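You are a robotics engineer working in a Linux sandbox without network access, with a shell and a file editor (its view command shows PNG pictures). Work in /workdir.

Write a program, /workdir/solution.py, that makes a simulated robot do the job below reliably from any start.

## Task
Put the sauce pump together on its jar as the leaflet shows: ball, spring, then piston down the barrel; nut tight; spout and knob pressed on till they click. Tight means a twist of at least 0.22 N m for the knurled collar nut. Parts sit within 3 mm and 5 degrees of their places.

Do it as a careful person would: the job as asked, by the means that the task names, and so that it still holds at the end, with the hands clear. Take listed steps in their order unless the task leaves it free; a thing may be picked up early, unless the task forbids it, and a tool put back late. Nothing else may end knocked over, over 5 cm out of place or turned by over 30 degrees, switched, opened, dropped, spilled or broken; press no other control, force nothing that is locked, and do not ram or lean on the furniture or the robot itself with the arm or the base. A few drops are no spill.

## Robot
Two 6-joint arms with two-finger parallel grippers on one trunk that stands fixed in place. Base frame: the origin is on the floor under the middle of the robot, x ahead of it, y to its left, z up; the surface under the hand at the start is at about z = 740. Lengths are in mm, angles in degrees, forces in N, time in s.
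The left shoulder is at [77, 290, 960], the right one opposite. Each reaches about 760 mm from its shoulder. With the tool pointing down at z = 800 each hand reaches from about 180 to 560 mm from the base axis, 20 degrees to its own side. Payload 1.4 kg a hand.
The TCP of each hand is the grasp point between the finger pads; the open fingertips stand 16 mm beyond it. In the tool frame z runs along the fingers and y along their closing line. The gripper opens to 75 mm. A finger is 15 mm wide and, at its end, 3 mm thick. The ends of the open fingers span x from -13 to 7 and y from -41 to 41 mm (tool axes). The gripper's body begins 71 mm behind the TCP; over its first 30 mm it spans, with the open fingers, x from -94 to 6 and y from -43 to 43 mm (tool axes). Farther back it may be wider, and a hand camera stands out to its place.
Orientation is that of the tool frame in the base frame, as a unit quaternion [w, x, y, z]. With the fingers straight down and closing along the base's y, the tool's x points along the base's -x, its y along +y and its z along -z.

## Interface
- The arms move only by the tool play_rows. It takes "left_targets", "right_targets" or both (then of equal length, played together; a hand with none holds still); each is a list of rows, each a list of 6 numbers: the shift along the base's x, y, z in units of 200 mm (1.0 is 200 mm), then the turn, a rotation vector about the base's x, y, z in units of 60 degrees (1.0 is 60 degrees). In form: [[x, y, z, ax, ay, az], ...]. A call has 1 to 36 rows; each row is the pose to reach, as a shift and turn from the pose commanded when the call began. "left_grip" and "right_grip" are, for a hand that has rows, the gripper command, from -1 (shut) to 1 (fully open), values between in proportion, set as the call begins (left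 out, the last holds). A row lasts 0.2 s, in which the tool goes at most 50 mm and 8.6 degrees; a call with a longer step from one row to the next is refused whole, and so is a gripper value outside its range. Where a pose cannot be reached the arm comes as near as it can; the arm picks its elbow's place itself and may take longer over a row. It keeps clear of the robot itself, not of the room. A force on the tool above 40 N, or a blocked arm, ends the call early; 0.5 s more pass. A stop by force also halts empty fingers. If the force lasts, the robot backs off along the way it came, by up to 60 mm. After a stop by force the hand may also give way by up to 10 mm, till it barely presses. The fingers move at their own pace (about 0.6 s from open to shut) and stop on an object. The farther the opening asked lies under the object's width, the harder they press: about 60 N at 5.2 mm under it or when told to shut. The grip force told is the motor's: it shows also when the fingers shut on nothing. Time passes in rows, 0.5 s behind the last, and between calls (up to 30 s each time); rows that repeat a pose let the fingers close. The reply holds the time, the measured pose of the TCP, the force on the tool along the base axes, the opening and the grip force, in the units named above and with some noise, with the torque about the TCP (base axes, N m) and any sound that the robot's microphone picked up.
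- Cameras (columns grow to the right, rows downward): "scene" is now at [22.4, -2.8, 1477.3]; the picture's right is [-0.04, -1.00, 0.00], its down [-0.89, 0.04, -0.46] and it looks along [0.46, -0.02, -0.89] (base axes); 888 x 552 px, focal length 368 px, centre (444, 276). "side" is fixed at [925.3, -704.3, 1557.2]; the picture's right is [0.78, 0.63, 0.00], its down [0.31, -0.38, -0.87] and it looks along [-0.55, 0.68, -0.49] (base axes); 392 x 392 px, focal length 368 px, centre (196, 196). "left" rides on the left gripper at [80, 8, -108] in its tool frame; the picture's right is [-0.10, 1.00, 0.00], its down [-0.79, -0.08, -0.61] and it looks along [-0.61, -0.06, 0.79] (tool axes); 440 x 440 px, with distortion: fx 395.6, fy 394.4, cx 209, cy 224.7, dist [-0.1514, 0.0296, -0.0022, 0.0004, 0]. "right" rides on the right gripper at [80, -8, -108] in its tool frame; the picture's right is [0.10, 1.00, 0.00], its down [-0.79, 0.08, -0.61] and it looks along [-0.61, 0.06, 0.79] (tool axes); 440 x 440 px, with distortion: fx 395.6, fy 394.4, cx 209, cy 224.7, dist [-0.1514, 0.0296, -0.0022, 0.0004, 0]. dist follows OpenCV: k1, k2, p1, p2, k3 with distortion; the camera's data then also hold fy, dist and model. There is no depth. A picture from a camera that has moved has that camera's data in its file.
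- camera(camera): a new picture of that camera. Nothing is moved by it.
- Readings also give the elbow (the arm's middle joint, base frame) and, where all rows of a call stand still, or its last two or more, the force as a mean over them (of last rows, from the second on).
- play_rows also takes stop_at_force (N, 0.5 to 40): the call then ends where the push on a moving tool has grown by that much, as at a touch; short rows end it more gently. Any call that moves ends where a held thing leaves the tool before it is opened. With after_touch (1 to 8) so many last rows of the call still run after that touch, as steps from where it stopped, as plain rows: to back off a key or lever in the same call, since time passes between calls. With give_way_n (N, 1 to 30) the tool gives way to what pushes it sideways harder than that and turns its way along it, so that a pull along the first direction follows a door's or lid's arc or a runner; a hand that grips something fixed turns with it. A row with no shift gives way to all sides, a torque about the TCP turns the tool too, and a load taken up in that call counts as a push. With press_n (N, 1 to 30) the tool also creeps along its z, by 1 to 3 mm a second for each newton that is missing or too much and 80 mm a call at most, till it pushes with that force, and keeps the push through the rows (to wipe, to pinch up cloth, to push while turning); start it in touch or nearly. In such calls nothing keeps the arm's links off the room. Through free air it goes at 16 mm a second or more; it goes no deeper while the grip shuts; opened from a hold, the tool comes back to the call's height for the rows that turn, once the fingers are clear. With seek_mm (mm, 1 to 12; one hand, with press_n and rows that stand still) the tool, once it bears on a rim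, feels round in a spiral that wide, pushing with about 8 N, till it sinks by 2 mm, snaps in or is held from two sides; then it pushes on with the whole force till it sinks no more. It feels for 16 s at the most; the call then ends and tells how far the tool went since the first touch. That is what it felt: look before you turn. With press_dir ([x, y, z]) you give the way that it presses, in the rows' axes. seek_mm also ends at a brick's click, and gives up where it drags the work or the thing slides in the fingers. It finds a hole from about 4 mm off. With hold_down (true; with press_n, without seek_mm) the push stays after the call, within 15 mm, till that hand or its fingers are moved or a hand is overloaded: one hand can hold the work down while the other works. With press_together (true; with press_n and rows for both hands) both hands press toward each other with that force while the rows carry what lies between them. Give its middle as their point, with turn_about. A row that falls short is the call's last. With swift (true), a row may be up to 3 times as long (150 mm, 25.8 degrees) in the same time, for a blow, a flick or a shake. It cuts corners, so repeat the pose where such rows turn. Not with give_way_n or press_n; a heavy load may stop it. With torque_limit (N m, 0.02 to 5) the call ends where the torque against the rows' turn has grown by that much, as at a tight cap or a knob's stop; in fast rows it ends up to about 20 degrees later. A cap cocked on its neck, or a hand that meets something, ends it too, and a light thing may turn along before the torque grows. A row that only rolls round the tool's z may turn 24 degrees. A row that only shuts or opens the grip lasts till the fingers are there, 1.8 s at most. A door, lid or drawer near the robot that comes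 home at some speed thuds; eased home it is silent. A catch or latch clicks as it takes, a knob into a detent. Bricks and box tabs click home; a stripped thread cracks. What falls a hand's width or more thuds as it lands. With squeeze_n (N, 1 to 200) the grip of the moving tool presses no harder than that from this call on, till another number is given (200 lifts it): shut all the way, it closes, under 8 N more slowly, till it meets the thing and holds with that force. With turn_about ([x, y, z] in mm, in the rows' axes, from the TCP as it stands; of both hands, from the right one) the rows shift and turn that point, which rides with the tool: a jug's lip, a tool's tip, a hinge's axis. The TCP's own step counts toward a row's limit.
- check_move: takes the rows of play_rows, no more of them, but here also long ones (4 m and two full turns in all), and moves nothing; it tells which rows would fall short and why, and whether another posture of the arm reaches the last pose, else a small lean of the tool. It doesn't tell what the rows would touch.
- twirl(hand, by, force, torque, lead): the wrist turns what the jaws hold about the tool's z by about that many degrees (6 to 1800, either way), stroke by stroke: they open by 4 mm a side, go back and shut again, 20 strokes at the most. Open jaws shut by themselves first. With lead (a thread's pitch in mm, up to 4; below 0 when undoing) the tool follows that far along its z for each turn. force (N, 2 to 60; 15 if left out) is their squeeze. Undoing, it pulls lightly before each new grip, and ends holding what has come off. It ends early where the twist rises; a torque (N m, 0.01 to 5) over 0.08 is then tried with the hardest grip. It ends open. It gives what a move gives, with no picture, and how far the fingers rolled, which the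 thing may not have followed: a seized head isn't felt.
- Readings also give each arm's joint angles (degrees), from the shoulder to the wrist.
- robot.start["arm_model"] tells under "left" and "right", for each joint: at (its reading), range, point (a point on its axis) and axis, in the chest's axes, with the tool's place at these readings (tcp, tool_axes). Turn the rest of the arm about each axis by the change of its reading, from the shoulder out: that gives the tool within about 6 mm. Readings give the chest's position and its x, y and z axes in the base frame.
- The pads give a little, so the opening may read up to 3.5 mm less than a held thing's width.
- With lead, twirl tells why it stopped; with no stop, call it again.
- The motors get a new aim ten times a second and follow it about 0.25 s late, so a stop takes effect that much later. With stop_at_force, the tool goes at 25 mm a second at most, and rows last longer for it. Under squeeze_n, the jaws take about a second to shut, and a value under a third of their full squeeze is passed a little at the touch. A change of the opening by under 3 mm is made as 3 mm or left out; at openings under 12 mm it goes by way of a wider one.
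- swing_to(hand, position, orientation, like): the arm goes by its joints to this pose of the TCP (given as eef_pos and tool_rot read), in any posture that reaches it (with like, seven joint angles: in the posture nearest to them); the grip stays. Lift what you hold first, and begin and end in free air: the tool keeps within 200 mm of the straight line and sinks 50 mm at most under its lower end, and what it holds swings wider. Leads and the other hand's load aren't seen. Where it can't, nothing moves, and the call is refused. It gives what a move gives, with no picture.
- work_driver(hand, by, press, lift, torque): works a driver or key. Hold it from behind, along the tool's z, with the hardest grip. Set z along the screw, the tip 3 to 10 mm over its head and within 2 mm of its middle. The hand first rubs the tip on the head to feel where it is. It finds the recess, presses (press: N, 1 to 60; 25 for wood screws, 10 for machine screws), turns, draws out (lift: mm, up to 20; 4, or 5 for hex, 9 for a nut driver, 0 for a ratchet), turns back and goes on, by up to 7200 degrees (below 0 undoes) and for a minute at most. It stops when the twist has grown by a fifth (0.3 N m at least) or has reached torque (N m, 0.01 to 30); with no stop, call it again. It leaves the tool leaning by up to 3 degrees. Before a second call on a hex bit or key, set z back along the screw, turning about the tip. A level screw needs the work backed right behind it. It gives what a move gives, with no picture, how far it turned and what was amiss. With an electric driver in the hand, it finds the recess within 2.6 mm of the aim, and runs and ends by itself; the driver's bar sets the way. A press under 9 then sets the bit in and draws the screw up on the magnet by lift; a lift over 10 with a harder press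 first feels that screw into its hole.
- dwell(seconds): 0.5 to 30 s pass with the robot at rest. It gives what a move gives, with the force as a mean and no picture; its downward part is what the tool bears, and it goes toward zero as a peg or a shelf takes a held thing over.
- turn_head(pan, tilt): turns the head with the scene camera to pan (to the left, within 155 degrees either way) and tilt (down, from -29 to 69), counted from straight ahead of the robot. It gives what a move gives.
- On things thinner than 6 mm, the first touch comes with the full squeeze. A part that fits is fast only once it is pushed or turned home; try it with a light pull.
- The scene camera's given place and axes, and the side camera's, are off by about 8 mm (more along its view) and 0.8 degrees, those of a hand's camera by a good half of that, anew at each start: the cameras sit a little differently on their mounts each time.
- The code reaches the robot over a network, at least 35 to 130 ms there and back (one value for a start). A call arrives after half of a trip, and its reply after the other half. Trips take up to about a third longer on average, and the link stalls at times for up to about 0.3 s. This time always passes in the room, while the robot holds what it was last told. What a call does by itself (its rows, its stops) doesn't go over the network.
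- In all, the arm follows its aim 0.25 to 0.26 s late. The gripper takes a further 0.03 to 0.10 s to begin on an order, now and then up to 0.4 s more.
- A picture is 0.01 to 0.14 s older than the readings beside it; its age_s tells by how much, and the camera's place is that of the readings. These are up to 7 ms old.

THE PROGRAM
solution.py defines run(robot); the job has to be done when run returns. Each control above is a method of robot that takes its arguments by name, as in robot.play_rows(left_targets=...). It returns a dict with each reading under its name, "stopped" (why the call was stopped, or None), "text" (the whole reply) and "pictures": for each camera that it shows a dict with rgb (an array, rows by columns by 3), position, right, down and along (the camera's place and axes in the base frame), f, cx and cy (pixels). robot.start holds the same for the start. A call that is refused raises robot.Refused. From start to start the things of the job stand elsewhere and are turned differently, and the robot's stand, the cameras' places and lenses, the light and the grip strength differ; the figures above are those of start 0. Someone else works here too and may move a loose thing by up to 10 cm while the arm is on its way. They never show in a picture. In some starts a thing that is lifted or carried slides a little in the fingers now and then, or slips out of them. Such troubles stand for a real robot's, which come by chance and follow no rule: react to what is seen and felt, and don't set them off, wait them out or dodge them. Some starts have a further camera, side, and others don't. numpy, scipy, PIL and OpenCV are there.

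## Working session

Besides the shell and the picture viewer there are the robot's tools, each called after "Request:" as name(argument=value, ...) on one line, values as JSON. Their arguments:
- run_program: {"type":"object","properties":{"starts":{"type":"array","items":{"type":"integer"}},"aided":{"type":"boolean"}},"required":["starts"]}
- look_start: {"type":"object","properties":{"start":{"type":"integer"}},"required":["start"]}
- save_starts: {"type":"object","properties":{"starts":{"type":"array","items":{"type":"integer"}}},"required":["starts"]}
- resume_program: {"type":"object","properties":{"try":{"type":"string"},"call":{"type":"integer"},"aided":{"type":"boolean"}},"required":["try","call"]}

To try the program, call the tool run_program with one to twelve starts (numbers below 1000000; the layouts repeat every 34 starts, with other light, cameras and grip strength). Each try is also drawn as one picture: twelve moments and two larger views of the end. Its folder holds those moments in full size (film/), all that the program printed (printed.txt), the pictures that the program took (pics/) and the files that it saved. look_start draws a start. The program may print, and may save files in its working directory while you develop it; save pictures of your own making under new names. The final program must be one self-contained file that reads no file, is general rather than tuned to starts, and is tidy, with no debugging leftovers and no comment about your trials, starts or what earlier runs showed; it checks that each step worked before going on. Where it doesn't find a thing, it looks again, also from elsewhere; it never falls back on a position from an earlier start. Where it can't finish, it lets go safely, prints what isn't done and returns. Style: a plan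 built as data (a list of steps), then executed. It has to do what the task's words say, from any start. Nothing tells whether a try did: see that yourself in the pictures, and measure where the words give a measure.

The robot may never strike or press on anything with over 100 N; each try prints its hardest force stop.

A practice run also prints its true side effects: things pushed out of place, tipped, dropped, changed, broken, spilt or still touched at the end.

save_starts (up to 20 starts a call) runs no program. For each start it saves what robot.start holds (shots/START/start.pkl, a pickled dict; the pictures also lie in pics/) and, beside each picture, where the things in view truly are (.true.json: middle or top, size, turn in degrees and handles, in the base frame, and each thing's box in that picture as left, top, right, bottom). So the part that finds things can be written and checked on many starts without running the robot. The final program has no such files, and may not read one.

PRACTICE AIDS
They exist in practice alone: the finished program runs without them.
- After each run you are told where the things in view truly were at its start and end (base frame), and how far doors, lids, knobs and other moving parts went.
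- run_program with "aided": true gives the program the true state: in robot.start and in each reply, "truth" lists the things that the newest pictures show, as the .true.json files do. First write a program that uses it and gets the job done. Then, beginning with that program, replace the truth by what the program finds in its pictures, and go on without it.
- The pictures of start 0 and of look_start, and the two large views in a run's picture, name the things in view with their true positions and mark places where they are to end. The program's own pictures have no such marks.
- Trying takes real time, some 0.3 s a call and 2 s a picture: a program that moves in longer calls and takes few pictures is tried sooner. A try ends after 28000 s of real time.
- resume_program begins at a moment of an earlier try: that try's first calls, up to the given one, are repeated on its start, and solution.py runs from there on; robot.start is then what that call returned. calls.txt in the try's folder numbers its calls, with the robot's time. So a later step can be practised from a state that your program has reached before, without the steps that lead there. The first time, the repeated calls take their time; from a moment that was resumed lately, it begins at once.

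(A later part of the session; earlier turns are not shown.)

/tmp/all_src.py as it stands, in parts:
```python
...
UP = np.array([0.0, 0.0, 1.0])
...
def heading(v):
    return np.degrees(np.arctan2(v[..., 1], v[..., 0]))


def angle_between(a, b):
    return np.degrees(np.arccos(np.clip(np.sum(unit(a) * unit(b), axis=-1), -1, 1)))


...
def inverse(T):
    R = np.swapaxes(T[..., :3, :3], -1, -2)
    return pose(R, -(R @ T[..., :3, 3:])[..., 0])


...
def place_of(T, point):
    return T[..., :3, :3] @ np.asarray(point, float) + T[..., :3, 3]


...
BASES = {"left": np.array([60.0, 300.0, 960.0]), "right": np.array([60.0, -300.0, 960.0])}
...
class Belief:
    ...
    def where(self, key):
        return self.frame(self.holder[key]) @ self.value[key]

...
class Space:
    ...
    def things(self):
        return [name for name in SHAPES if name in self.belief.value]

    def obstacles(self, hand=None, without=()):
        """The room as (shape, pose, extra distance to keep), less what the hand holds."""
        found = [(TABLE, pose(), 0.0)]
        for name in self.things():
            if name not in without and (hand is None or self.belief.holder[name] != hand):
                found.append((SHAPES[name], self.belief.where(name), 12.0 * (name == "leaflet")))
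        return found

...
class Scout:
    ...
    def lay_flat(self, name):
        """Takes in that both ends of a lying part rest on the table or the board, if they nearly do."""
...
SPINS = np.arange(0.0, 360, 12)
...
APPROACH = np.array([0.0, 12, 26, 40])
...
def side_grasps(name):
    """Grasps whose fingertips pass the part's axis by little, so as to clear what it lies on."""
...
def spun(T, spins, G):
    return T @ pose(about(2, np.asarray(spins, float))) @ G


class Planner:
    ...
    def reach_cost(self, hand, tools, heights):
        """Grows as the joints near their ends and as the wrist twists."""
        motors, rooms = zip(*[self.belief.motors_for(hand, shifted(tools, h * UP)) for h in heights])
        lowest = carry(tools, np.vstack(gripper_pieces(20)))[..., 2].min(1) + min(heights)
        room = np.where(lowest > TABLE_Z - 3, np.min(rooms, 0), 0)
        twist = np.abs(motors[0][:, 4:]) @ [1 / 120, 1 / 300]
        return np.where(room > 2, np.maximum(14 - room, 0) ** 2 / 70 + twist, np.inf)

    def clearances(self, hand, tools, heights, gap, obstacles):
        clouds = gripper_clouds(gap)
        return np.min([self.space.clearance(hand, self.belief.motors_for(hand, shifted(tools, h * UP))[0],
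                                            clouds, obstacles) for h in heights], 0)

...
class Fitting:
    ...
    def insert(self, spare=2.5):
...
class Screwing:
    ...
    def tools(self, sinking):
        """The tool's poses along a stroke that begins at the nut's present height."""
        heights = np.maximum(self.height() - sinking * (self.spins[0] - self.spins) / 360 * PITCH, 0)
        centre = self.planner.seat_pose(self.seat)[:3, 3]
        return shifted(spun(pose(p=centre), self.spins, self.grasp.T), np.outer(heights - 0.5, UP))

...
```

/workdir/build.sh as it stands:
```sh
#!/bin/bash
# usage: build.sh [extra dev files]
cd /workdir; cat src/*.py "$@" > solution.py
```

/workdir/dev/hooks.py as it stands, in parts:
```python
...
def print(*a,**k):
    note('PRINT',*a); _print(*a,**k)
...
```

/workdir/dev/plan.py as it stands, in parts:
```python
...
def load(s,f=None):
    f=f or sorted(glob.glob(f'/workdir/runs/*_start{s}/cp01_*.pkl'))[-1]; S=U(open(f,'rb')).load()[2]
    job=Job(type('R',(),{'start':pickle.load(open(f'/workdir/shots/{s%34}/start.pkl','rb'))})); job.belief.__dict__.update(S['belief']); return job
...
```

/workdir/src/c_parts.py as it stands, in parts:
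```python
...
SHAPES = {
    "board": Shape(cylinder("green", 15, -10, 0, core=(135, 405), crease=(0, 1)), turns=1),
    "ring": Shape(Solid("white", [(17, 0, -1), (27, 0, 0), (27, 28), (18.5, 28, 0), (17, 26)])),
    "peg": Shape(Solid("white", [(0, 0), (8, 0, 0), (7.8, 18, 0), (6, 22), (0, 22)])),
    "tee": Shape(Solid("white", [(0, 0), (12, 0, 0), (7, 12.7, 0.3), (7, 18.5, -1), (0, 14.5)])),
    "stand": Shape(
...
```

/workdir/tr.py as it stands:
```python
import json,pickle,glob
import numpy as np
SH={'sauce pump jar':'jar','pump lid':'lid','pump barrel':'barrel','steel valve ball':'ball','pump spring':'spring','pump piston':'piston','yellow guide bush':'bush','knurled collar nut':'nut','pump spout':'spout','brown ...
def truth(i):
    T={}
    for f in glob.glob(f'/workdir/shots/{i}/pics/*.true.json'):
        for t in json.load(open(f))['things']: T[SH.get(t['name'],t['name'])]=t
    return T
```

```bash
cd /workdir && cat src/h_eyes.py src/h_scout.py
```

```text
# ---------------------------------------------------------------- looking

# Things in the order in which they are matched: the plainest first.
TRACKED = ["jar", "lid", "board", "nut", "ring", "barrel", "bush", "spout", "piston", "knob",
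           "tee", "peg", "spring", "ball", "leaflet"]


def bar(a, b, radius):
    """Corners of a square bar from a to b."""
    return carry(pose(turn_onto(UP, unit(b - a)), a), box((-radius, -radius, -radius),
                                                          (radius, radius, norm(b - a) + radius)))


def fit_noise(picture, shape, T):
    """What no fit can be sure of: most of all its distance, which follows from its size."""
    centre = place_of(T, shape.middle)
    along = np.r_[centre * 0.3 / min(shape.size, shape.width, 80), 0, 0, 0]
    return FIT_NOISE * max(1, centre[2] / 200) ** 2 + np.outer(along, along)


class Eyes:
    """Takes pictures and matches the things in them to the estimate."""

    def __init__(self, rig, space):
        self.rig, self.space, self.belief = rig, space, rig.belief
        self.sure = set()  # the things that have been made sure of
        self.gains, self.picture = {}, None
        self.finger_fits = {hand: 0 for hand in BASES}

    def turn_head(self, pan, tilt):
        self.rig.take(self.rig.robot.turn_head(pan=pan, tilt=tilt))
        self.belief.forget("scene")

    def shoot(self, camera):
        data = self.rig.robot.camera(camera=camera)["pictures"][camera]
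        picture = Picture(camera, data, self.gains.get(camera))
        self.gains[camera] = picture.gain
        if camera in BASES:
            self.belief.follow(camera, camera_pose(data) @ inverse(self.belief.nominal_mount[camera]))
            self.fit_fingers(picture)
        elif camera not in self.belief.value:
            T = camera_pose(data)
            axes = in_axes(T[:3, :3])
            self.belief.put(camera, T, axes @ spread_of(6, 12, 0.7, 0.7) @ axes.T)
        self.mask_robot(picture)
        self.picture = picture
        return picture

    def fit_fingers(self, picture):
        hand = picture.camera
        if self.rig.gap(hand) > 20 and not self.space.load(hand) and self.finger_fits[hand] < 8:
            fit = self.match(picture, hand + " fingers", Fingers(self.rig.gap(hand)), ())
            self.finger_fits[hand] += fit is not None and fit.accepted

    def mask_robot(self, picture):
        into_camera = inverse(self.belief.where(picture.camera))
        for hand in BASES:
            points, axes, T = self.belief.arm_at(hand, self.belief.links[hand])
            pieces = [carry(T, piece) for piece in gripper_pieces(self.rig.gap(hand))]
            if hand == picture.camera:
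                pieces = pieces[:6]
            else:
                bones = skeleton(points, axes)
                pieces += [bar(a, b, 38) for a, b in zip(bones, bones[1:])]
            for piece in pieces:
                picture.block(carry(into_camera, piece), 3)
        if picture.camera not in BASES:
            picture.block(carry(into_camera, box((-50, -450, 700), (146, 450, 868))), 4)

    def hiders(self, name, camera):
        """The other things that may stand before this one, in the camera's frame."""
        into_camera = inverse(self.belief.where(camera))
        return [(SHAPES[other], into_camera @ self.belief.where(other))
                for other in self.space.things() if other not in (name, "board")]

    def match(self, picture, key, shape, others, least=0.55):
        """Fits one thing and, if the fit is good, takes it into the estimate."""
        expected, H = self.belief.relative(key, picture.camera)
        noise = fit_noise(picture, shape, expected) + LOOSE_FIT.get(key, 0.0)
        fit = fit_shape(picture, shape, expected, H @ self.belief.P @ H.T + noise, others)
        if fit is not None and fit.matched > least and fit.surprise < 28:
            self.belief.update(H, difference(fit.T, expected), fit.information, noise)
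            fit.accepted = True
        return fit

    def in_sight(self, picture, name):
        """What share of a thing's outline the picture should show."""
        shape = SHAPES[name]
        T = inverse(self.belief.where(picture.camera)) @ self.belief.where(name)
        centre = place_of(T, shape.middle)
        half = picture.size / 2 / picture.focal
        if centre[2] < 30 or np.any(np.abs(centre[:2]) > 1.1 * half * centre[2] + shape.radius):
            return 0.0
        if shape.radius * picture.focal[0] / centre[2] < 4.5:
            return 0.0
        view = View(picture, shape, T, self.hiders(name, picture.camera))
        return view.share() if len(view.rows) >= 10 else 0.0

    def track(self, picture, names, least=0.55):
        """The fits of those of the things that the picture shows well enough."""
        fits = {}
        for name in names:
            if name in self.belief.value and self.in_sight(picture, name) > LEAST_SHARE.get(name, 0.25):
                fit = self.match(picture, name, SHAPES[name], self.hiders(name, picture.camera), least)
                if fit is not None:
                    fits[name] = fit
        return fits

    def agreement(self, picture, name):
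        """What share of a thing's edges can be matched; the estimate stays as it is."""
        fit = self.track(picture, [name], np.inf).get(name)
        return fit.matched if fit else 0.0

    @staticmethod
    def sees(fits, name):
        return name in fits and fits[name].accepted

    def look(self, camera, without=None):
        """Takes a picture and matches the things made sure of."""
        return self.track(self.shoot(camera), [name for name in TRACKED if name in self.sure - {without}])

    def viewpoints(self, hand, point, near, far, radius=40.0, other_arm=None, apart=None, pitch=45.0,
                   floor=0.0):
        """Motor angles, best first, from which a hand's camera sees what is round a point.

        other_arm lists postures of the other arm to keep clear of; the view should
        cross the direction apart, and look down by about pitch; the tool stays above floor.
        """
        belief, space = self.belief, self.space
        mount = belief.value[hand]
        turns = np.array(list(itertools.product(
            heading(point - BASES[hand]) + np.arange(-90, 91, 15), (-20, 0, 15, 30, 45, 60),
            (0, -40, 40, -80, 80), np.linspace(near, far, 5))))
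        R = about(2, turns[:, 0]) @ about(1, -turns[:, 1]) @ about(2, turns[:, 2]) @ DOWN
        ray = mount[:3, :3] @ unit([0.0, -0.16, 1.0])
        T = pose(R, point - (R @ (mount[:3, 3] + turns[:, 3:] * ray)[..., None])[..., 0])
        motors, room = belief.motors_for(hand, T)
        sight = R @ ray
        cost = ((turns[:, 3] - near) / 60 + np.abs(90 - angle_between(sight, -UP) - pitch) / 25
                + np.maximum(10 - room, 0) / 5 + np.abs(motors - belief.motors[hand]).sum(1) / 250)
        if apart is not None:
            cost += 2 * np.abs(unit(sight[:, :2]) @ unit(apart[:2])) ** 2
        order = np.argsort(cost)
        order = order[(room[order] > 3) & (T[order, 2, 3] > floor)]
        arms = [o for q in other_arm or [None] for o in space.arm_obstacles(OTHER[hand], q)]
        obstacles, clouds = space.obstacles(hand) + arms, gripper_clouds(OPEN) + space.load(hand)
        for some in np.array_split(order, len(order) // 40 + 1):
            some = some[space.clearance(hand, motors[some], clouds, obstacles) > 16] if len(some) else some
            for i in some:
                line = point - np.outer(np.arange(radius + 10, turns[i, 3], 8), sight[i])
                if min(shape.distance(carry(inverse(X), line)).min() for shape, X, _ in obstacles) > 9:
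                    yield motors[i]


LEAST_SHARE = {"board": 0.06, "jar": 0.2, "leaflet": 0.4, "piston": 0.1, "barrel": 0.12, "lid": 0.2}
# How much less than their edges some things' fits are to be trusted.
LOOSE_FIT = {"ball": spread_of(1.5, 3, 0.1, 0.1), "spring": spread_of(0.35, 0.8, 0.5, 0.5),
             "leaflet": spread_of(4, 4, 1, 1), "board": spread_of(0.4, 0.4, 0.1, 0.1)}


# ---------------------------------------------------------------- making sure

PARTS = ("lid", "nut", "bush", "knob", "piston", "barrel", "spout", "spring", "ball")
HEAD_POSES = [(0, 62), (18, 54), (-18, 54), (0, 44)]
OVER_ALL = 885.0  # a tool at this height passes over any part that stands on the board
CONVINCING = {"ball": 0.55, "spring": 0.66}
LABEL = np.array(list(itertools.product([65], np.linspace(-32, 32, 12), np.linspace(48, 86, 8))))


class Scout:
    """Finds each thing and makes sure of it by a close look from another side."""

    def __init__(self, eyes):
        self.eyes, self.finder = eyes, Finder(eyes)
        self.belief, self.space = eyes.belief, eyes.space
        self.found_from = {}  # for things not yet made sure of: the camera and its place
        self.label = 0.0      # evidence that the label is on the jar's +x side

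    def middle(self, name):
        return place_of(self.belief.where(name), SHAPES[name].middle)

    def find(self, picture, name, near=None):
        found = self.finder.find(picture, name, near)
        if found:
            self.eyes.sure.discard(name)
            self.found_from[name] = picture.camera, self.belief.where(picture.camera)[:3, 3]
        return found

    def expect_kept(self, name):
        """Takes a part to be on its fixture until a close look tells."""
        self.belief.put(name, KEPT[name][1], spread_of(0.3, 0.3, 1, 2), KEPT[name][0])
        self.found_from[name] = "scene", self.belief.where("scene")[:3, 3]
        return True

    def overview(self):
        """The fits in a picture of the head camera, with the arms out of its view."""
        for hand in BASES:
            self.space.park(hand)
        return self.eyes.look("scene")

    def look_at(self, point, near, far, radius, hands=None, **wishes):
        """A hand camera's picture of a point, or None if no hand gets to see it."""
        floor = 0.0 if self.eyes.sure.issuperset(PARTS) else OVER_ALL
        for hand in hands or sorted(BASES, key=lambda hand: norm(BASES[hand] - point)):
            if self.space.load(hand):
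                continue
            self.space.park(OTHER[hand])
            goals = self.eyes.viewpoints(hand, point, near, far, radius, floor=floor, **wishes)
            if self.space.travel_to_any(hand, goals):
                self.eyes.look(hand)
                for name in list(self.found_from):
                    self.check(self.eyes.picture, name)
                return self.eyes.picture
        return None

    def check(self, picture, name):
        """Makes sure of a thing if this picture bears out the one it was found in."""
        camera, place = self.found_from[name]
        T, middle, eye = self.belief.where(name), self.middle(name), self.belief.where(picture.camera)[:3, 3]
        doubtful = self.belief.holder[name] is None and self.finder.doubtful(name, T)
        if (doubtful and camera == "scene") or angle_between(eye - middle, place - middle) < 22:
            return
        if norm(eye - middle) > 420 or self.eyes.in_sight(picture, name) < 0.55:
            return
        if self.eyes.sees(self.eyes.track(picture, [name], CONVINCING.get(name, 0.7)), name):
            del self.found_from[name]
            self.eyes.sure.add(name)
            T = self.belief.where(name)
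            if doubtful and tilt_of(T) < 4:
                floor = min(BOARD_Z, TABLE_Z, key=lambda z: abs(z - T[2, 3]))
                residual = [floor - T[2, 3], *rotvec(turn_onto(T[:3, 2], UP))[:2]]
                self.belief.insist(self.belief.jacobian(name, T[:3, 3])[2:5], residual, [0.6, 1.0, 1.0])
            elif name in LYING and abs(tilt_of(T) - 90) < 20:
                self.lay_flat(name)
            note("sure", name, self.middle(name), tilt_of(self.belief.where(name)))

    def lay_flat(self, name):
        """Takes in that both ends of a lying part rest on the table or the board, if they nearly do."""
        for z, radius in LYING_ON[name]:
            T = self.belief.where(name)
            point = place_of(T, z * UP - radius * unit(T[2, :3] * [1, 1, 0]))
            gap = point[2] - (BOARD_Z if self.finder.off_board(point[None])[0] < 0 else TABLE_Z)
            if -8 < gap < 4.5:
                self.belief.insist(self.belief.jacobian(name, point)[2:3], np.array([-gap]), [0.5])

    def confirm(self, name):
        """Looks at a thing from close by until two views agree; forgets it if they do not."""
        misses = 0
        for _ in range(5):
            if name in self.eyes.sure or misses == 2:
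                break
            point = self.middle(name)
            picture = self.look_at(point, 240, 380, SHAPES[name].radius, pitch=45 + 15 * misses,
                                   apart=point - self.found_from[name][1])
            if picture is None:
                break
            if name not in self.eyes.sure and not self.find(picture, name, (point, 100)):
                self.found_from[name] = self.found_from[name][0], self.belief.where(picture.camera)[:3, 3]
                misses += 1
        if name not in self.eyes.sure:
            self.lose(name)
        return name in self.eyes.sure

    def lose(self, name):
        self.eyes.sure.discard(name)
        self.found_from.pop(name, None)
        self.belief.forget(name)

    def search_pictures(self, last):
        """The overview, then close pictures: first of the last known place and of what is hidden."""
        self.overview()
        yield self.eyes.picture
        grid = itertools.product((-175, 0, 175), np.linspace(-450, 450, 7), [10])
        spots = carry(self.belief.where("board"), list(grid))
        eye = self.belief.where("scene")[:3, 3]
        jar = self.middle("jar")
        behind_jar = eye + (jar + 45 * UP - eye) * (BOARD_Z - eye[2]) / (jar[2] + 45 - eye[2])
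        spots = sorted(spots, key=lambda spot: spot[0] if last is None else norm(spot - last))
        first = [] if last is None else [np.r_[last[:2], BOARD_Z + 15]]
        for spot in first + [behind_jar + 25 * UP] + spots:
            picture = self.look_at(spot, 300, 440, 40, pitch=60, apart=spot - eye)
            if picture is not None:
                yield picture

    def locate(self, name, last=None):
        """Finds a thing anew."""
        if last is None and name in self.belief.value:
            last = self.middle(name)
        self.lose(name)
        if name in KEPT and self.expect_kept(name) and self.confirm(name):
            return
        for picture in self.search_pictures(last):
            if self.find(picture, name) and self.confirm(name):
                return
        raise Failed(f"the {name} was not found")

    def recheck(self, name, hand):
        """Makes sure of a thing that a hand has just put down."""
        self.eyes.sure.discard(name)
        T = self.belief.where(name)
        self.belief.loosen(name, self.finder.freedom(name, T))
        self.found_from[name] = hand, self.middle(name) + 300 * UP
        if not self.confirm(name):
            self.locate(name, T[:3, 3])

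    def follow_jar(self):
        """Finds the jar again, with what is on it, after it has been moved."""
        for spread in (spread_of(8, 0, 0, 4), spread_of(40, 0, 0, 10), spread_of(20, 0, 0, 40)):
            self.belief.loosen("jar", spread)
            self.eyes.sure.discard("jar")
            self.overview()
            if self.eyes.sees(self.eyes.track(self.eyes.picture, ["jar"], 0.72), "jar"):
                self.eyes.sure.add("jar")
                return
        raise Failed("the jar was not found")

    def review(self, names):
        """Finds again the jar, and those of these loose parts that are no longer in their places."""
        def missing(fits):
            gone = [name for name, fit in fits.items() if fit.share > 0.5 and fit.matched < 0.45]
            return [name for name in ("jar", *names)
                    if name not in self.eyes.sure or (name in gone and name != "ball")]

        for name in missing(self.eyes.look("scene")) and missing(self.overview()):
            if name == "jar":
                self.follow_jar()
            else:
                self.locate(name)

    def read_label(self, picture):
        T = self.belief.relative("jar", picture.camera)[0]
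        dark = np.maximum(picture.colours["black"], picture.colours["brown"])
        for side in (1, -1):
            points = carry(T, LABEL * [side, 1, 1])
            facing = side * T[:3, 0] @ unit(-points.mean(0))
            uv = picture.project(points)
            seen = picture.shows(uv, points[:, 2])
            for other, X in self.eyes.hiders("jar", picture.camera):
                seen &= ~other.hides(carry(inverse(X), points), inverse(X)[:3, 3], 2)
            if facing > 0.18 and seen.mean() > 0.4:
                u, v = np.rint(uv[seen]).astype(int).T
                self.label += side * facing * seen.mean() * (dark[v, u].mean() - picture.ground[v, u].mean())

    def find_label(self):
        """Turns the estimate of the jar so that its x axis points through the label."""
        for side, hand in itertools.product((1, -1), BASES):
            if abs(self.label) < 0.25:
                jar = self.belief.where("jar")
                point = place_of(jar, LABEL.mean(0) * [side, 1, 1])
                picture = self.look_at(point, 240, 400, 30, [hand], pitch=35, apart=jar[:3, 1])
                if picture is not None:
                    self.read_label(picture)
        note("label", self.label)
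        if abs(self.label) < 0.1:
            raise Failed("the jar's label was not seen")
        if self.label < 0:
            self.belief.value["jar"] = self.belief.value["jar"] @ pose(about(2, 180.0))
            self.label = -self.label

    def find_workplace(self):
        """The overview in which the board, the leaflet and the jar have been found."""
        for hand in BASES:
            self.space.park(hand)
        for pan, tilt in HEAD_POSES:
            self.eyes.turn_head(pan, tilt)
            self.eyes.look("scene")
            picture = self.eyes.picture
            if "board" not in self.eyes.sure and self.finder.find_board(picture):
                self.eyes.sure.update(("board", *FIXTURES))
            for name in ("leaflet", "jar"):
                if "board" in self.eyes.sure and name not in self.eyes.sure and self.finder.find(picture, name):
                    self.eyes.sure.add(name)
            if self.eyes.sure.issuperset(("leaflet", "jar")):
                break
        if "jar" not in self.eyes.sure:
            raise Failed("the jar on its board was not found")
        return picture

    def survey(self):
        """Finds everything; the first close looks also tell how the arms are bent."""
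        picture = self.find_workplace()
        self.read_label(picture)
        for name in sorted(PARTS, key=lambda name: name not in KEPT):
            if name in KEPT:
                self.expect_kept(name)
            else:
                self.find(picture, name)
        for hand, landmark in (("left", "ring"), ("right", "stand")):
            for name, pitch in (("jar", 40), (landmark, 60)):
                picture = self.look_at(self.middle(name), 260, 400, SHAPES[name].radius, [hand], pitch=pitch)
                if picture is not None:
                    self.read_label(picture)
        self.find_label()
        for name in sorted(self.found_from, key=lambda name: self.middle(name)[1]):
            self.confirm(name)
        for name in PARTS:
            if name not in self.eyes.sure:
                self.locate(name)
```

```bash
cd /workdir && cat dev/smoke.py dev/sm.sh dev/lib.py; ./build.sh dev/hooks.py; (timeout 500 python3 dev/smoke.py 2 /workdir/runs/022_start2/cp01_*.pkl 2>&1 | tail -20)
```

```text
# kinematic stand-in for the robot: catches crashes and planning failures.  usage: smoke.py START [checkpoint]
import sys,os,pickle,json,glob,numpy as np,time
sys.path.insert(0,'/workdir')
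from scipy.spatial.transform import Rotation as Ro
from tr import truth
os.makedirs('/tmp/smoke'+sys.argv[1],exist_ok=True); os.chdir('/tmp/smoke'+sys.argv[1])
src=''.join(open(f).read() for f in sorted(glob.glob('/workdir/src/*.py'))+['/workdir/dev/hooks.py']); open('all.py','w').write(src)
exec(compile(src,os.getcwd()+'/all.py','exec'))
lib=open('/workdir/dev/lib.py').read(); exec(lib[lib.index('def tpose'):lib.index('def overlay')]); exec(open('/workdir/dev/world.py').read())
i=int(sys.argv[1]); JOB=[None]
class R:
    class Refused(Exception): pass
    def __init__(s):
        s.start=pickle.load(open(f'/workdir/shots/{i%34}/start.pkl','rb')); s.r={k:v for k,v in s.start.items() if k!='pictures'}
        s.T={h:reading_pose(s.start,h) for h in('left','right')}
        s.m={h:inverse(s.T[h])@camera_pose(s.start['pictures'][h]) for h in s.T}; s.n=0; s.sq=0
    def rep(s,text=''):
        for h,T in s.T.items():
            q=Ro.from_matrix(T[:3,:3]).as_quat(); s.r[h+'_eef_pos']=T[:3,3].tolist(); s.r[h+'_tool_rot']=[q[3],*q[:3]]
        s.r['time_s']=s.n*.2
        return {**s.r,'stopped':None,'text':text,'pictures':{}}
    def play_rows(s,**k):
        f=sys._getframe(); names=[]; grasp=None
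        while f: names.append(f.f_code.co_name); grasp=grasp or f.f_locals.get('grasp') or getattr(f.f_locals.get('self'),'grasp',None); f=f.f_back
        for h in s.T:
            if h+'_targets' in k:
                rows=np.array(k[h+'_targets'])*np.r_[[200]*3,[60]*3]; assert 1<=len(rows)<=36
                Ts=np.array([s.T[h]]+[nudged(s.T[h],r) for r in rows]); d=difference(Ts[1:],Ts[:-1])
                assert norm(d[:,:3]).max()<50 and norm(d[:,3:]).max()<8.6,d
                if solve(h,Ts[1:])[1].min()<-2.5: note('CHECK ROOM',solve(h,Ts[1:])[1].min(),names[2:8])
                s.T[h]=Ts[-1]; s.n+=len(rows)+2.5
                if h+'_grip' in k:
                    g=(k[h+'_grip']+1)*37.5; s.r[h+'_finger_gap']=g or grasp.hold.width-1; s.r[h+'_finger_force']=0 if g else 15; s.sq+=(g==0 and 'screw_tight' in names)
                s.r[h+'_moment']=[0,0,.6*(s.sq>3)]
        return s.rep('heard: snap' if 'press_till_click' in names else '')
    def check_move(s,**k): return {'text':'every row is in reach'}
    def camera(s,camera):
        d=dict(s.start['pictures'][camera]); d['rgb']=d['rgb'][:24,:24]
        if camera in s.T:
            C=s.T[camera]@s.m[camera]; d.update(position=C[:3,3],right=C[:3,0],down=C[:3,1],along=C[:3,2])
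        return {'pictures':{camera:d},'text':''}
    def __getattr__(s,n): return lambda **k: s.rep()
Eyes.shoot=lambda s,c: setattr(s,'picture',type('P',(),{'camera':c})) or s.picture
Eyes.track=lambda s,p,names,*a: {n:Fit(None,None,.9,.9,1,1,True) for n in names}
Scout.check=lambda s,p,n: (s.found_from.pop(n),s.eyes.sure.add(n))
def survey(s):
    b=s.belief
    if sys.argv[2:]:
        S=pickle.load(open(sys.argv[2],'rb'))[2]['belief']; keep=(b.motors,b.links,b.nominal_mount); b.__dict__.update(S); b.motors,b.links,b.nominal_mount=keep
        [s.lay_flat(n) for n in LYING if abs(tilt_of(b.where(n))-90)<20]
    else:
        T=truth(i%34); fill(b,T); b.put('scene',pose(p=[20,0,1477]),np.eye(6))
    s.eyes.sure.update(s.space.things()); s.label=1
    for h in BASES: s.space.park(h)
Scout.survey=survey
PITCH=9.
r=R(); t=time.time(); run(r); LOG.flush()
os.system("grep -E '==|CHECK|END' log.txt | cut -d' ' -f2- | tr '\\n' ';'; echo")
#!/bin/bash
# offline planning on surveyed layouts
cd /workdir
one(){ s=$1; f=$(ls -t /workdir/runs/*_start$s/cp01_*.pkl 2>/dev/null | head -1); echo "S$s $(python3 dev/smoke.py $s $f 2>&1 | tr '\n' ' ' | sed -E 's/ lean / L/g; s/\.0 / /g; s/== //g; s/(ball|lid) (left|right) [0-2]\.[0-9]+ L[0-9]+ w [0-9.]+ to [a-z]+;//g; s/ w [0-9.]+ to (jar|lid|barrel|piston|spout);/;/g; s/left/l/g; s/right/r/g' | python3 -c "
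import sys,re
s=sys.stdin.read(); print(re.sub(r'([a-z ,]+: [^:]*? )\1+',r'\1',s)[:420])")"; }
export -f one
echo "$@" | tr ' ' '\n' | xargs -P 2 -I{} bash -c 'one {}'
import glob,pickle,sys,time
sys.path.insert(0,'/workdir')
_src=''.join(open(f).read() for f in sorted(glob.glob('/workdir/src/*.py')))
open('/tmp/all_src.py','w').write(_src)
exec(compile(_src,'/tmp/all_src.py','exec'))
from tr import truth
from montage import mont
np.set_printoptions(precision=2,suppress=True,linewidth=170)
def tpose(n,t):
    """pose of an upright thing from truth"""
    c=np.array(t['centre'],float); y=t['yaw']
    if n=='spout':
        R=about(2,y-90.); return pose(R,[*(c-R@[42,0,0])[:2],760])
    if n=='board': return pose(about(2,y+90.),[c[0],c[1],750])
    if n=='leaflet':
        R=about(2,y+90.); return pose(R,[*(c-R@[95,0,0])[:2],740])
    return pose(about(2,y-90. if n in('jar','lid') else 0.),[c[0],c[1],t['foot_top_z'][0]])
def overlay(pic,items,scale=3,crop=None,gamma=.75):
    im=cv2.resize((255*(pic.rgb/255)**gamma).astype(np.uint8),None,fx=scale,fy=scale,interpolation=cv2.INTER_CUBIC)
    b=cv2.resize((pic.clear<9e3).astype(np.uint8),None,fx=scale,fy=scale,interpolation=cv2.INTER_NEAREST); im[(b>0)&(cv2.erode(b,np.ones((3,3)))==0)]=(0,255,255)
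    for view,col in items:
        if len(view.rows)==0: continue
        P_,uv,_=view.lines(view.T)
        for u in uv[pic.shows(uv,P_[:,2])]: cv2.circle(im,tuple(np.rint((u+.5)*scale-.5).astype(int).tolist()),1,col,-1)
    if crop is not None:
        (u,v),r=crop; im=cv2.getRectSubPix(im,(int(2*r*scale),)*2,((u+.5)*scale,(v+.5)*scale))
    return im if pic.camera=='scene' else np.ascontiguousarray(im[::-1,::-1])
== lid left 0.43 lean 0.0 w 42.6 to jar;== barrel left 1.37 lean 10.0 w 42 to lid;== ball left 0.25 lean 0.0 w 15 to barrel;== spring left 0.15 lean 10.0 w 23 to barrel;== piston left 0.15 lean 10.0 w 12 to barrel;== bush left 1.54 lean 10.0 w 21 to barrel;== nut left 0.42 lean 20.0 w 55.8 to lid;== strokes left lean 35.0 150.0 height 9.0;== spout right 0.69 lean 28.0 w 26 to piston;== knob left 1.44 lean 10.0 w 35.8 to spout;END t 394.3 real 18;
The pump is together.
```

Request:
run_program(starts=[2,7,11,33], aided=true)

```text
start 2: the program ran to its end; ended at 867 s after 460 calls; force stops 0; side effects: none; picture: runs/025_start2/film.png
truly, at the start (base frame, mm): sauce pump jar middle [298.0, 121.0, 810.0], turned -17.0 degrees; pump lid middle [478.0, 456.0, 766.0], turned -99.0 degrees; pump barrel middle [220.0, 304.0, 805.0], turned -90.0 degrees; steel valve ball middle [278.0, 283.0, 772.0], turned -87.0 degrees; pump spring middle [328.0, 328.0, 782.0], turned -166.0 degrees; pump piston middle [373.0, -1.0, 793.0], turned 114.0 degrees; yellow guide bush middle [475.0, 149.0, 762.0], turned 178.0 degrees; knurled collar nut middle [257.0, -120.0, 765.0], turned 65.0 degrees; pump spout middle [431.0, -195.0, 779.0], turned -67.0 degrees; brown pump knob middle [335.0, -111.0, 760.0], turned -151.0 degrees; green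 pump board middle [365.0, 127.0, 759.0], turned -87.0 degrees; sauce pump leaflet middle [718.0, 399.0, 873.0], turned -77.0 degrees
truly, at the end (base frame, mm): sauce pump jar middle [298.0, 121.0, 810.0], turned -17.0 degrees; pump lid middle [297.0, 121.0, 878.0], turned 163.0 degrees; pump barrel middle [298.0, 120.0, 849.0], turned -162.0 degrees; pump spring middle [297.0, 120.0, 850.0], turned 145.0 degrees; pump piston middle [298.0, 121.0, 925.0], turned 126.0 degrees; yellow guide bush middle [297.0, 120.0, 910.0], turned 178.0 degrees; knurled collar nut middle [297.0, 121.0, 898.0], turned 90.0 degrees; pump spout middle [286.0, 80.0, 971.0], turned -16.0 degrees; brown pump knob middle [298.0, 121.0, 993.0], turned -126.0 degrees
the knob has clicked, though the knob does not sit in its place
The pump is together.

start 7: the program ran to its end; ended at 1031 s after 538 calls; force stops 0; side effects: none; picture: runs/025_start7/film.png
truly, at the start (base frame, mm): sauce pump jar middle [335.0, 143.0, 810.0], turned -79.0 degrees; pump lid middle [485.0, 526.0, 766.0], turned -140.0 degrees; pump barrel middle [288.0, 251.0, 805.0], turned 127.0 degrees; steel valve ball middle [315.0, 310.0, 772.0], turned -90.0 degrees; pump spring middle [577.0, 349.0, 751.0], turned 90.0 degrees; pump piston middle [386.0, 290.0, 793.0], turned -100.0 degrees; yellow guide bush middle [414.0, 19.0, 762.0], turned 32.0 degrees; knurled collar nut middle [288.0, -80.0, 765.0], turned 83.0 degrees; pump spout middle [446.0, -174.0, 779.0], turned -70.0 degrees; brown pump knob middle [434.0, -269.0, 760.0], turned -172.0 degrees; green pump board middle [395.0, 150.0, 759.0], turned -90.0 degrees
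truly, at the end (base frame, mm): sauce pump jar middle [335.0, 143.0, 810.0], turned -79.0 degrees; pump lid middle [335.0, 143.0, 878.0], turned 101.0 degrees; pump barrel middle [334.0, 142.0, 849.0], turned 100.0 degrees; pump spring middle [334.0, 142.0, 850.0], turned 95.0 degrees; pump piston middle [334.0, 143.0, 925.0], turned -138.0 degrees; yellow guide bush middle [335.0, 142.0, 910.0], turned 11.0 degrees; knurled collar nut middle [335.0, 143.0, 898.0], turned 91.0 degrees; pump spout middle [293.0, 134.0, 971.0], turned -79.0 degrees; brown pump knob middle [334.0, 143.0, 993.0], turned -114.0 degrees
put the spring down the barrel: the spring is not where it was
The pump is together.

start 11: the program ran to its end; ended at 1017 s after 511 calls; force stops 0; side effects: none; picture: runs/025_start11/film.png
truly, at the start (base frame, mm): sauce pump jar middle [356.0, 7.0, 810.0], turned -31.0 degrees; pump lid middle [516.0, 405.0, 766.0], turned -99.0 degrees; pump barrel middle [666.0, 113.0, 758.0], turned 105.0 degrees; steel valve ball middle [370.0, 161.0, 772.0], turned -87.0 degrees; pump spring middle [541.0, 267.0, 782.0], turned 2.0 degrees; pump piston middle [586.0, -82.0, 793.0], turned 133.0 degrees; yellow guide bush middle [485.0, -151.0, 762.0], turned -49.0 degrees; knurled collar nut middle [398.0, -243.0, 765.0], turned -87.0 degrees; pump spout middle [528.0, -315.0, 779.0], turned -67.0 degrees; brown pump knob middle [407.0, -424.0, 758.0], turned -175.0 degrees; green pump board middle [459.0, 6.0, 759.0], turned -87.0 degrees
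truly, at the end (base frame, mm): sauce pump jar middle [356.0, 7.0, 810.0], turned -31.0 degrees; pump lid middle [356.0, 7.0, 878.0], turned 148.0 degrees; pump barrel middle [356.0, 7.0, 849.0], turned 161.0 degrees; pump spring middle [355.0, 7.0, 850.0], turned -50.0 degrees; pump piston middle [355.0, 7.0, 925.0], turned 152.0 degrees; yellow guide bush middle [355.0, 7.0, 910.0], turned -28.0 degrees; knurled collar nut middle [356.0, 7.0, 898.0], turned -67.0 degrees; pump spout middle [334.0, -29.0, 971.0], turned -31.0 degrees; brown pump knob middle [355.0, 7.0, 993.0], turned -57.0 degrees
The pump is together.

start 33: the program ran to its end; ended at 1076 s after 556 calls; force stops 0; side effects: none; picture: runs/025_start33/film.png
truly, at the start (base frame, mm): sauce pump jar middle [352.0, 85.0, 810.0], turned -94.0 degrees; pump lid middle [519.0, 389.0, 766.0], turned -82.0 degrees; pump barrel middle [507.0, -7.0, 805.0], turned -136.0 degrees; steel valve ball middle [353.0, 247.0, 772.0], turned -88.0 degrees; pump spring middle [381.0, 303.0, 782.0], turned 107.0 degrees; pump piston middle [665.0, -36.0, 749.0], turned -111.0 degrees; yellow guide bush middle [297.0, -64.0, 762.0], turned -105.0 degrees; knurled collar nut middle [455.0, -151.0, 765.0], turned -159.0 degrees; pump spout middle [501.0, -233.0, 779.0], turned -68.0 degrees; brown pump knob middle [466.0, -315.0, 760.0], turned 8.0 degrees; green pump board middle [439.0, 90.0, 759.0], turned -88.0 degrees
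truly, at the end (base frame, mm): sauce pump jar middle [352.0, 85.0, 810.0], turned -94.0 degrees; pump lid middle [352.0, 85.0, 878.0], turned -94.0 degrees; pump barrel middle [352.0, 85.0, 849.0], turned -142.0 degrees; pump spring middle [351.0, 85.0, 850.0], turned 66.0 degrees; pump piston middle [352.0, 84.0, 925.0], turned -92.0 degrees; yellow guide bush middle [352.0, 85.0, 910.0], turned -86.0 degrees; knurled collar nut middle [352.0, 85.0, 898.0], turned -138.0 degrees; pump spout middle [310.0, 87.0, 971.0], turned -94.0 degrees; brown pump knob middle [352.0, 84.0, 993.0], turned 64.0 degrees
put the piston down the barrel: the piston is not where it was
The pump is together.
```

```bash
cd /workdir && for s in 2 7 11 33; do echo "--- $s"; grep -E "####|==|PRINT|REPLY|CHECK|seated|tight|END" runs/025_start$s/log.txt | cut -c1-150 | sed -E 's/REPLY play_rows None//' | awk '{printf "%s\n", $0}' | grep -vE "STEP" | cut -c1-130; done
```

```text
--- 2
[42] == lid left 0.43 lean 0.0 w 42.6 to jar
[73] seated lid [ -0.9  -0.2   0.3   0.1   0.2 179.9]
[74] == barrel left 1.41 lean 10.0 w 42 to lid
[111] seated barrel [   0.3    0.5    0.4    0.1    0.2 -144. ]
[112] == ball left 0.26 lean 0.0 w 15 to barrel
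[149]  heard: thud
[151] == spring left 0.15 lean 10.0 w 23 to barrel
[184] == piston left 0.15 lean 10.0 w 12 to barrel
[226] seated piston [-0.1 -0.3  0.1 -0.2  0.3 84. ]
[227] == bush left 1.53 lean 10.0 w 21 to barrel
[256] seated bush [-0.  -0.1  0.1  0.3  0.3 72.1]
[257] == nut left 0.42 lean 20.0 w 55.8 to lid
[296] seated nut [ -0.1  -0.6  -0.    0.2  -0.2 -34.9]
[296] == strokes left lean 42.0 156.0 height 9.04
[370] tight 0.25
[371] == spout right 0.69 lean 28.0 w 26 to piston
[404]  heard: snap
[409] seated spout [ 0.2 -0.3  0.6 -0.5  0.5 -0. ]
[410] == knob left 1.64 lean 10.0 w 35.8 to spout
[448]  heard: snap
[453] seated knob [ -3.2  -0.5  -0.3   0.5   0.3 132.1]
[453] PRINT the knob has clicked, though the knob does not sit in its place
[460] PRINT The pump is together.
[460] END t 866.8 real 1431
--- 7
[48] == lid left 0.49 lean 0.0 w 42.6 to jar
[88] seated lid [  0.2  -0.4   0.2   0.   -0.1 179.7]
[89] == barrel left 1.33 lean 10.0 w 42 to lid
[131] seated barrel [  0.9   0.8   0.2  -0.6  -0.2 -35.8]
[132] == ball left 0.46 lean 0.0 w 15 to barrel
[172]  heard: thud
[174] == spring left 3.31 lean 58.0 w 23 to barrel
[181] PRINT put the spring down the barrel: the spring is not where it was
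[200] == spring left 3.01 lean 58.0 w 23 to barrel
[229] == piston left 0.14 lean 10.0 w 12 to barrel
[265] seated piston [ -0.1  -0.9  -0.3   0.3   0.8 -12.3]
[266] == bush left 1.61 lean 10.0 w 21 to barrel
[310] seated bush [ 0.6 -0.2 -0.3  0.3  0.1  0.2]
[311] == nut left 0.36 lean 20.0 w 55.8 to lid
[358] seated nut [ 0.4  0.1  0.3  0.2  0.  12. ]
[358] == strokes left lean 42.0 156.0 height 9.3
[433] tight 0.04
[434] == spout right 1.39 lean 35.0 w 26 to piston
[478]  heard: snap
[483] seated spout [ 0.6 -0.3 -0.1 -0.4 -0.2 -0.2]
[484] == knob right 2.64 lean 35.0 w 35.8 to spout
[527]  heard: snap
[532] seated knob [-0.2  0.1 -0.2  0.5 -0.5 35.9]
[538] PRINT The pump is together.
[538] END t 1031.3 real 1733
--- 11
[50] == lid left 0.6 lean 10.0 w 42.6 to jar
[81] seated lid [  0.1   0.6   0.2   0.2  -0.2 179.3]
[82] == barrel left 2.82 lean 122.0 w 32 to None
[107] == barrel left 3.81 lean 88.0 w 42 to lid
[138] seated barrel [ 0.9 -0.9 -0.1 -0.1  0.6 35.9]
[139] == ball left 0.57 lean 0.0 w 15 to barrel
[169]  heard: thud
[171] == spring left 0.37 lean 10.0 w 23 to barrel
[201] == piston right 0.66 lean 28.0 w 12 to barrel
[242] seated piston [  0.1  -0.2   0.6   0.5  -0.2 -72.3]
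[243] == bush right 1.81 lean 20.0 w 21 to barrel
[276] seated bush [ -0.2  -0.3   0.    0.3  -0.2 -72.2]
[277] == nut right 0.35 lean 20.0 w 55.8 to lid
[317] seated nut [  0.6  -0.5  -0.2  -0.1  -0.5 -24.5]
[317] == strokes left lean 28.0 156.0 height 9.07
[391] tight 0.32
[392] == spout right 0.39 lean 20.0 w 26 to piston
[451]  heard: snap
[456] seated spout [-2.   0.2 -1.8 -1.   0.2 -0. ]
[457] == knob right 1.3 lean 20.0 w 35.8 to spout
[498]  heard: snap
[503] seated knob [  -1.1    0.    -0.6   -0.4    0.4 -120.2]
[511] PRINT The pump is together.
[511] END t 1017.1 real 1680
--- 33
[53] == lid left 0.39 lean 0.0 w 42.6 to jar
[98] seated lid [  0.3   0.6   0.1  -0.1   0.2 180. ]
[99] == barrel left 2.04 lean 28.0 w 42 to lid
[136] seated barrel [ 0.3 -0.8  0.3 -0.2  0.3 -0.3]
[137] == ball left 0.22 lean 0.0 w 15 to barrel
[166]  heard: thud
[168] == spring left 0.11 lean 10.0 w 23 to barrel
[211] == piston right 2.55 lean 134.0 w 23.6 to None
[244] == piston left 3.38 lean 76.0 w 12 to barrel
[252] PRINT put the piston down the barrel: the piston is not where it was
[267] == piston left 3.46 lean 76.0 w 12 to barrel
[308] seated piston [  0.7   0.1   0.5   0.1  -0.2 -12.2]
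[309] == bush left 1.64 lean 10.0 w 21 to barrel
[352] seated bush [ 0.4  0.2 -0.2  0.2 -0.2 23.9]
[353] == nut right 0.69 lean 28.0 w 55.8 to lid
[396] seated nut [-0.   0.5  0.2 -0.1  0.2 35.8]
[396] == strokes left lean 28.0 156.0 height 9.23
[467] tight 0.32
[468] == spout right 1.14 lean 28.0 w 26 to piston
[500]  heard: snap
[505] seated spout [ 0.2  0.7  0.8  0.2  0.1 -1. ]
[506] == knob right 2.12 lean 28.0 w 35.8 to spout
[542]  heard: snap
[547] seated knob [   1.5   -0.5   -1.4   -0.1   -0.9 -119.9]
[556] PRINT The pump is together.
[556] END t 1075.8 real 1731
```

View /workdir/runs/025_start2/film.png

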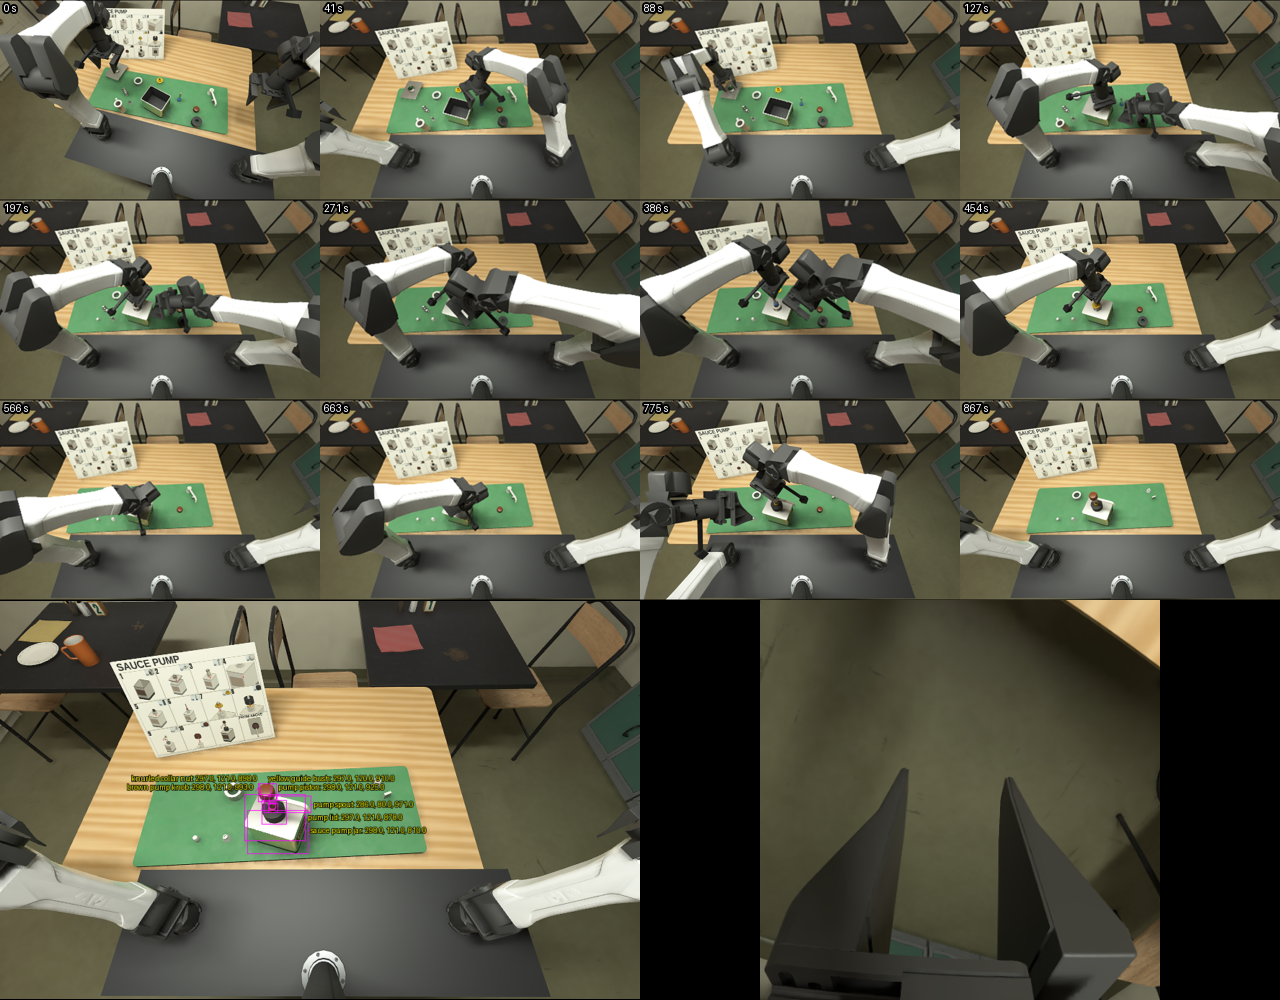

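```bash
cd /workdir && cat > dev/why.py <<'EOF'
# why no pick: why.py start:part ...
import sys
A=sys.argv[1:]; sys.argv=sys.argv[:1]
exec(open('/workdir/dev/plan.py').read())
for a in A:
    s,n=a.split(':'); s=int(s); job=load(s); b=job.belief; job.scout.lay_flat(n); T=b.where(n); pl=job.planner
    print('S',s,n,T[:3,3].round(),'axis',T[:3,2].round(2),'board frame',place_of(inverse(b.where('board')),T[:3,3]).round(),place_of(inverse(b.where('board')),place_of(T,SHAPES[n].middle*2)).round(),'board z',b.where('board')[2,3].round(1),'leaflet',b.where('leaflet')[:3,3].round(),heading(b.where('leaflet')[:3,0]).round())
    res=[]
    for g in side_grasps(n):
        spins=SPINS+heading(T[2,:3]); tools=spun(T,spins,g.T)
        for h in BASES:
            c=pl.reach_cost(h,tools,APPROACH[[0,-1]])
            for i in np.flatnonzero(c<np.inf):
                obs=job.space.obstacles(without=(n,))+[(SHAPES[n],T,0.)]; names=['table']+[x for x in job.space.things() if x!=n]+['own']
                cl=pl.clearances(h,tools[i:i+1],APPROACH[:3],g.hold.opening,obs)[0]
                res.append((cl,h,g,spins[i]-heading(T[2,:3]),c[i],tools[i],obs,names))
    res.sort(key=lambda r:-r[0]); print(' reachable',len(res))
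    for cl,h,g,sp,c,tool,obs,names in res[:5]:
        per=[pl.clearances(h,tool[None],APPROACH[:3],g.hold.opening,[o])[0] for o in obs]; k=np.argsort(per)[:2]
        print('  %.1f'%cl,h,'lean %.0f'%(angle_between(g.T[:3,2],-UP)*(1 if g.T[2,0]<=1e-6 else -1)),'hold',g.hold.low,'spin %.0f'%sp,'reach %.1f'%c,[(names[j],round(per[j],1)) for j in k])
EOF
python3 dev/why.py 13:piston 16:piston 32:piston 30:piston 18:spring; python3 - <<'EOF'
import sys; sys.path.insert(0,'/workdir')
from tr import truth
for s,n in ((13,'piston'),(16,'piston'),(32,'piston'),(30,'piston'),(18,'spring')):
    print(s,truth(s)[n])
EOF
```

```text
S 13 piston [246. 143. 757.] axis [-0.98  0.09 -0.17] board frame [-162.   45.    7.] [-247.   49.   -8.] board z 750.0 leaflet [687. 360. 741.] -17.0
 reachable 730
  0.0 right lean 122 hold 1.5 spin 180 reach 2.6 [('jar', np.float64(0.0)), ('table', np.float64(7.5))]
  -0.5 right lean 122 hold 1.5 spin 180 reach 2.5 [('jar', np.float64(-0.5)), ('own', np.float64(9.7))]
  -1.1 right lean -114 hold 58 spin 0 reach 0.4 [('table', np.float64(-1.1)), ('board', np.float64(-1.1))]
  -1.5 right lean -114 hold 58 spin 0 reach 0.4 [('table', np.float64(-1.5)), ('board', np.float64(-1.5))]
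  -2.2 right lean -122 hold 58 spin 0 reach 0.4 [('table', np.float64(-2.2)), ('board', np.float64(-2.2))]
S 16 piston [555.  -7. 753.] axis [ 1.   -0.02 -0.08] board frame [ 168. -121.    3.] [ 255. -122.   -4.] board z 750.0 leaflet [613. 461. 741.] -4.0
 reachable 108
  -3.1 right lean 114 hold 1.5 spin 204 reach 0.2 [('jar', np.float64(-3.1)), ('table', np.float64(-2.2))]
  -3.5 left lean 134 hold 1.5 spin 168 reach 0.2 [('jar', np.float64(-3.5)), ('table', np.float64(-1.5))]
  -3.5 right lean 134 hold 1.5 spin 168 reach 0.4 [('jar', np.float64(-3.5)), ('table', np.float64(-1.5))]
  -3.6 left lean 122 hold 1.5 spin 156 reach 0.2 [('table', np.float64(-3.6)), ('jar', np.float64(-3.5))]
  -3.7 right lean 134 hold 34 spin 192 reach 0.2 [('jar', np.float64(-8.0)), ('table', np.float64(-3.4))]
S 32 piston [567. 187. 755.] axis [ 0.99 -0.01 -0.13] board frame [173.  83.   4.] [259.  82.  -7.] board z 750.1 leaflet [576. 429. 741.] -0.0
 reachable 111
  -3.5 left lean 128 hold 1.5 spin 204 reach 0.2 [('leaflet', np.float64(-3.5)), ('jar', np.float64(-3.5))]
  -3.7 left lean 134 hold 1.5 spin 204 reach 0.2 [('jar', np.float64(-3.7)), ('leaflet', np.float64(-3.6))]
  -3.8 left lean 122 hold 1.5 spin 204 reach 0.3 [('jar', np.float64(-3.8)), ('leaflet', np.float64(-3.6))]
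  -4.2 left lean 122 hold 1.5 spin 204 reach 0.3 [('leaflet', np.float64(-4.5)), ('table', np.float64(-4.2))]
  -4.5 left lean 128 hold 1.5 spin 204 reach 0.2 [('jar', np.float64(-4.5)), ('leaflet', np.float64(-4.5))]
S 30 piston [669. -84. 753.] axis [ 1.   -0.01 -0.08] board frame [ 174. -130.    3.] [ 260. -131.   -4.] board z 750.0 leaflet [705. 224. 741.] 10.0
 reachable 9
  -3.8 right lean 134 hold 1.5 spin 204 reach 0.3 [('table', np.float64(-3.8)), ('own', np.float64(5.6))]
  -6.0 right lean 134 hold 1.5 spin 204 reach 0.3 [('table', np.float64(-6.0)), ('board', np.float64(3.7))]
  -7.7 right lean 128 hold 1.5 spin 216 reach 0.9 [('table', np.float64(-7.7)), ('own', np.float64(3.2))]
  -7.8 right lean 134 hold 1.5 spin 216 reach 0.2 [('table', np.float64(-7.8)), ('board', np.float64(0.3))]
  -9.7 right lean 128 hold 1.5 spin 216 reach 0.8 [('table', np.float64(-9.7)), ('board', np.float64(1.8))]
S 18 spring [650.  73. 750.] axis [1.   0.05 0.01] board frame [164. 154.   0.] [228. 155.   1.] board z 750.1 leaflet [784. 176. 741.] -11.0
 reachable 21
  -0.3 left lean 134 hold 0 spin 180 reach 0.4 [('ring', np.float64(-0.3)), ('board', np.float64(1.2))]
  -0.9 left lean 128 hold 0 spin 168 reach 0.4 [('table', np.float64(-0.9)), ('ring', np.float64(5.5))]
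  -1.2 left lean 134 hold 0 spin 180 reach 0.4 [('ring', np.float64(-1.2)), ('board', np.float64(0.0))]
  -3.2 left lean 134 hold 0 spin 168 reach 0.2 [('board', np.float64(-3.2)), ('table', np.float64(-0.9))]
  -3.4 left lean 134 hold 0 spin 168 reach 0.2 [('board', np.float64(-5.7)), ('table', np.float64(-3.4))]
13 {'name': 'pump piston', 'centre': [205.0, 146.0, 748.0], 'size': [24.0, 24.0, 87.0], 'yaw': 94.0, 'tilt': 97, 'foot_top_z': [726.0, 770.0], 'box': [238, -19, 269, 36]}
16 {'name': 'pump piston', 'centre': [601.0, -14.0, 749.0], 'size': [24.0, 24.0, 87.0], 'yaw': 82.0, 'tilt': 95, 'foot_top_z': [729.0, 769.0]}
32 {'name': 'pump piston', 'centre': [611.0, 184.0, 749.0], 'size': [24.0, 24.0, 87.0], 'yaw': -93.0, 'tilt': 95, 'foot_top_z': [729.0, 769.0], 'box': [147, 260, 170, 305]}
30 {'name': 'pump piston', 'centre': [712.0, -81.0, 749.0], 'size': [24.0, 24.0, 87.0], 'yaw': -97.0, 'tilt': 95, 'foot_top_z': [729.0, 769.0]}
18 {'name': 'pump spring', 'centre': [681.0, 78.0, 751.0], 'size': [23.0, 22.0, 64.0], 'yaw': -86.0, 'tilt': 90, 'foot_top_z': [740.0, 762.0], 'box': [-14, 303, -2, 314]}
```

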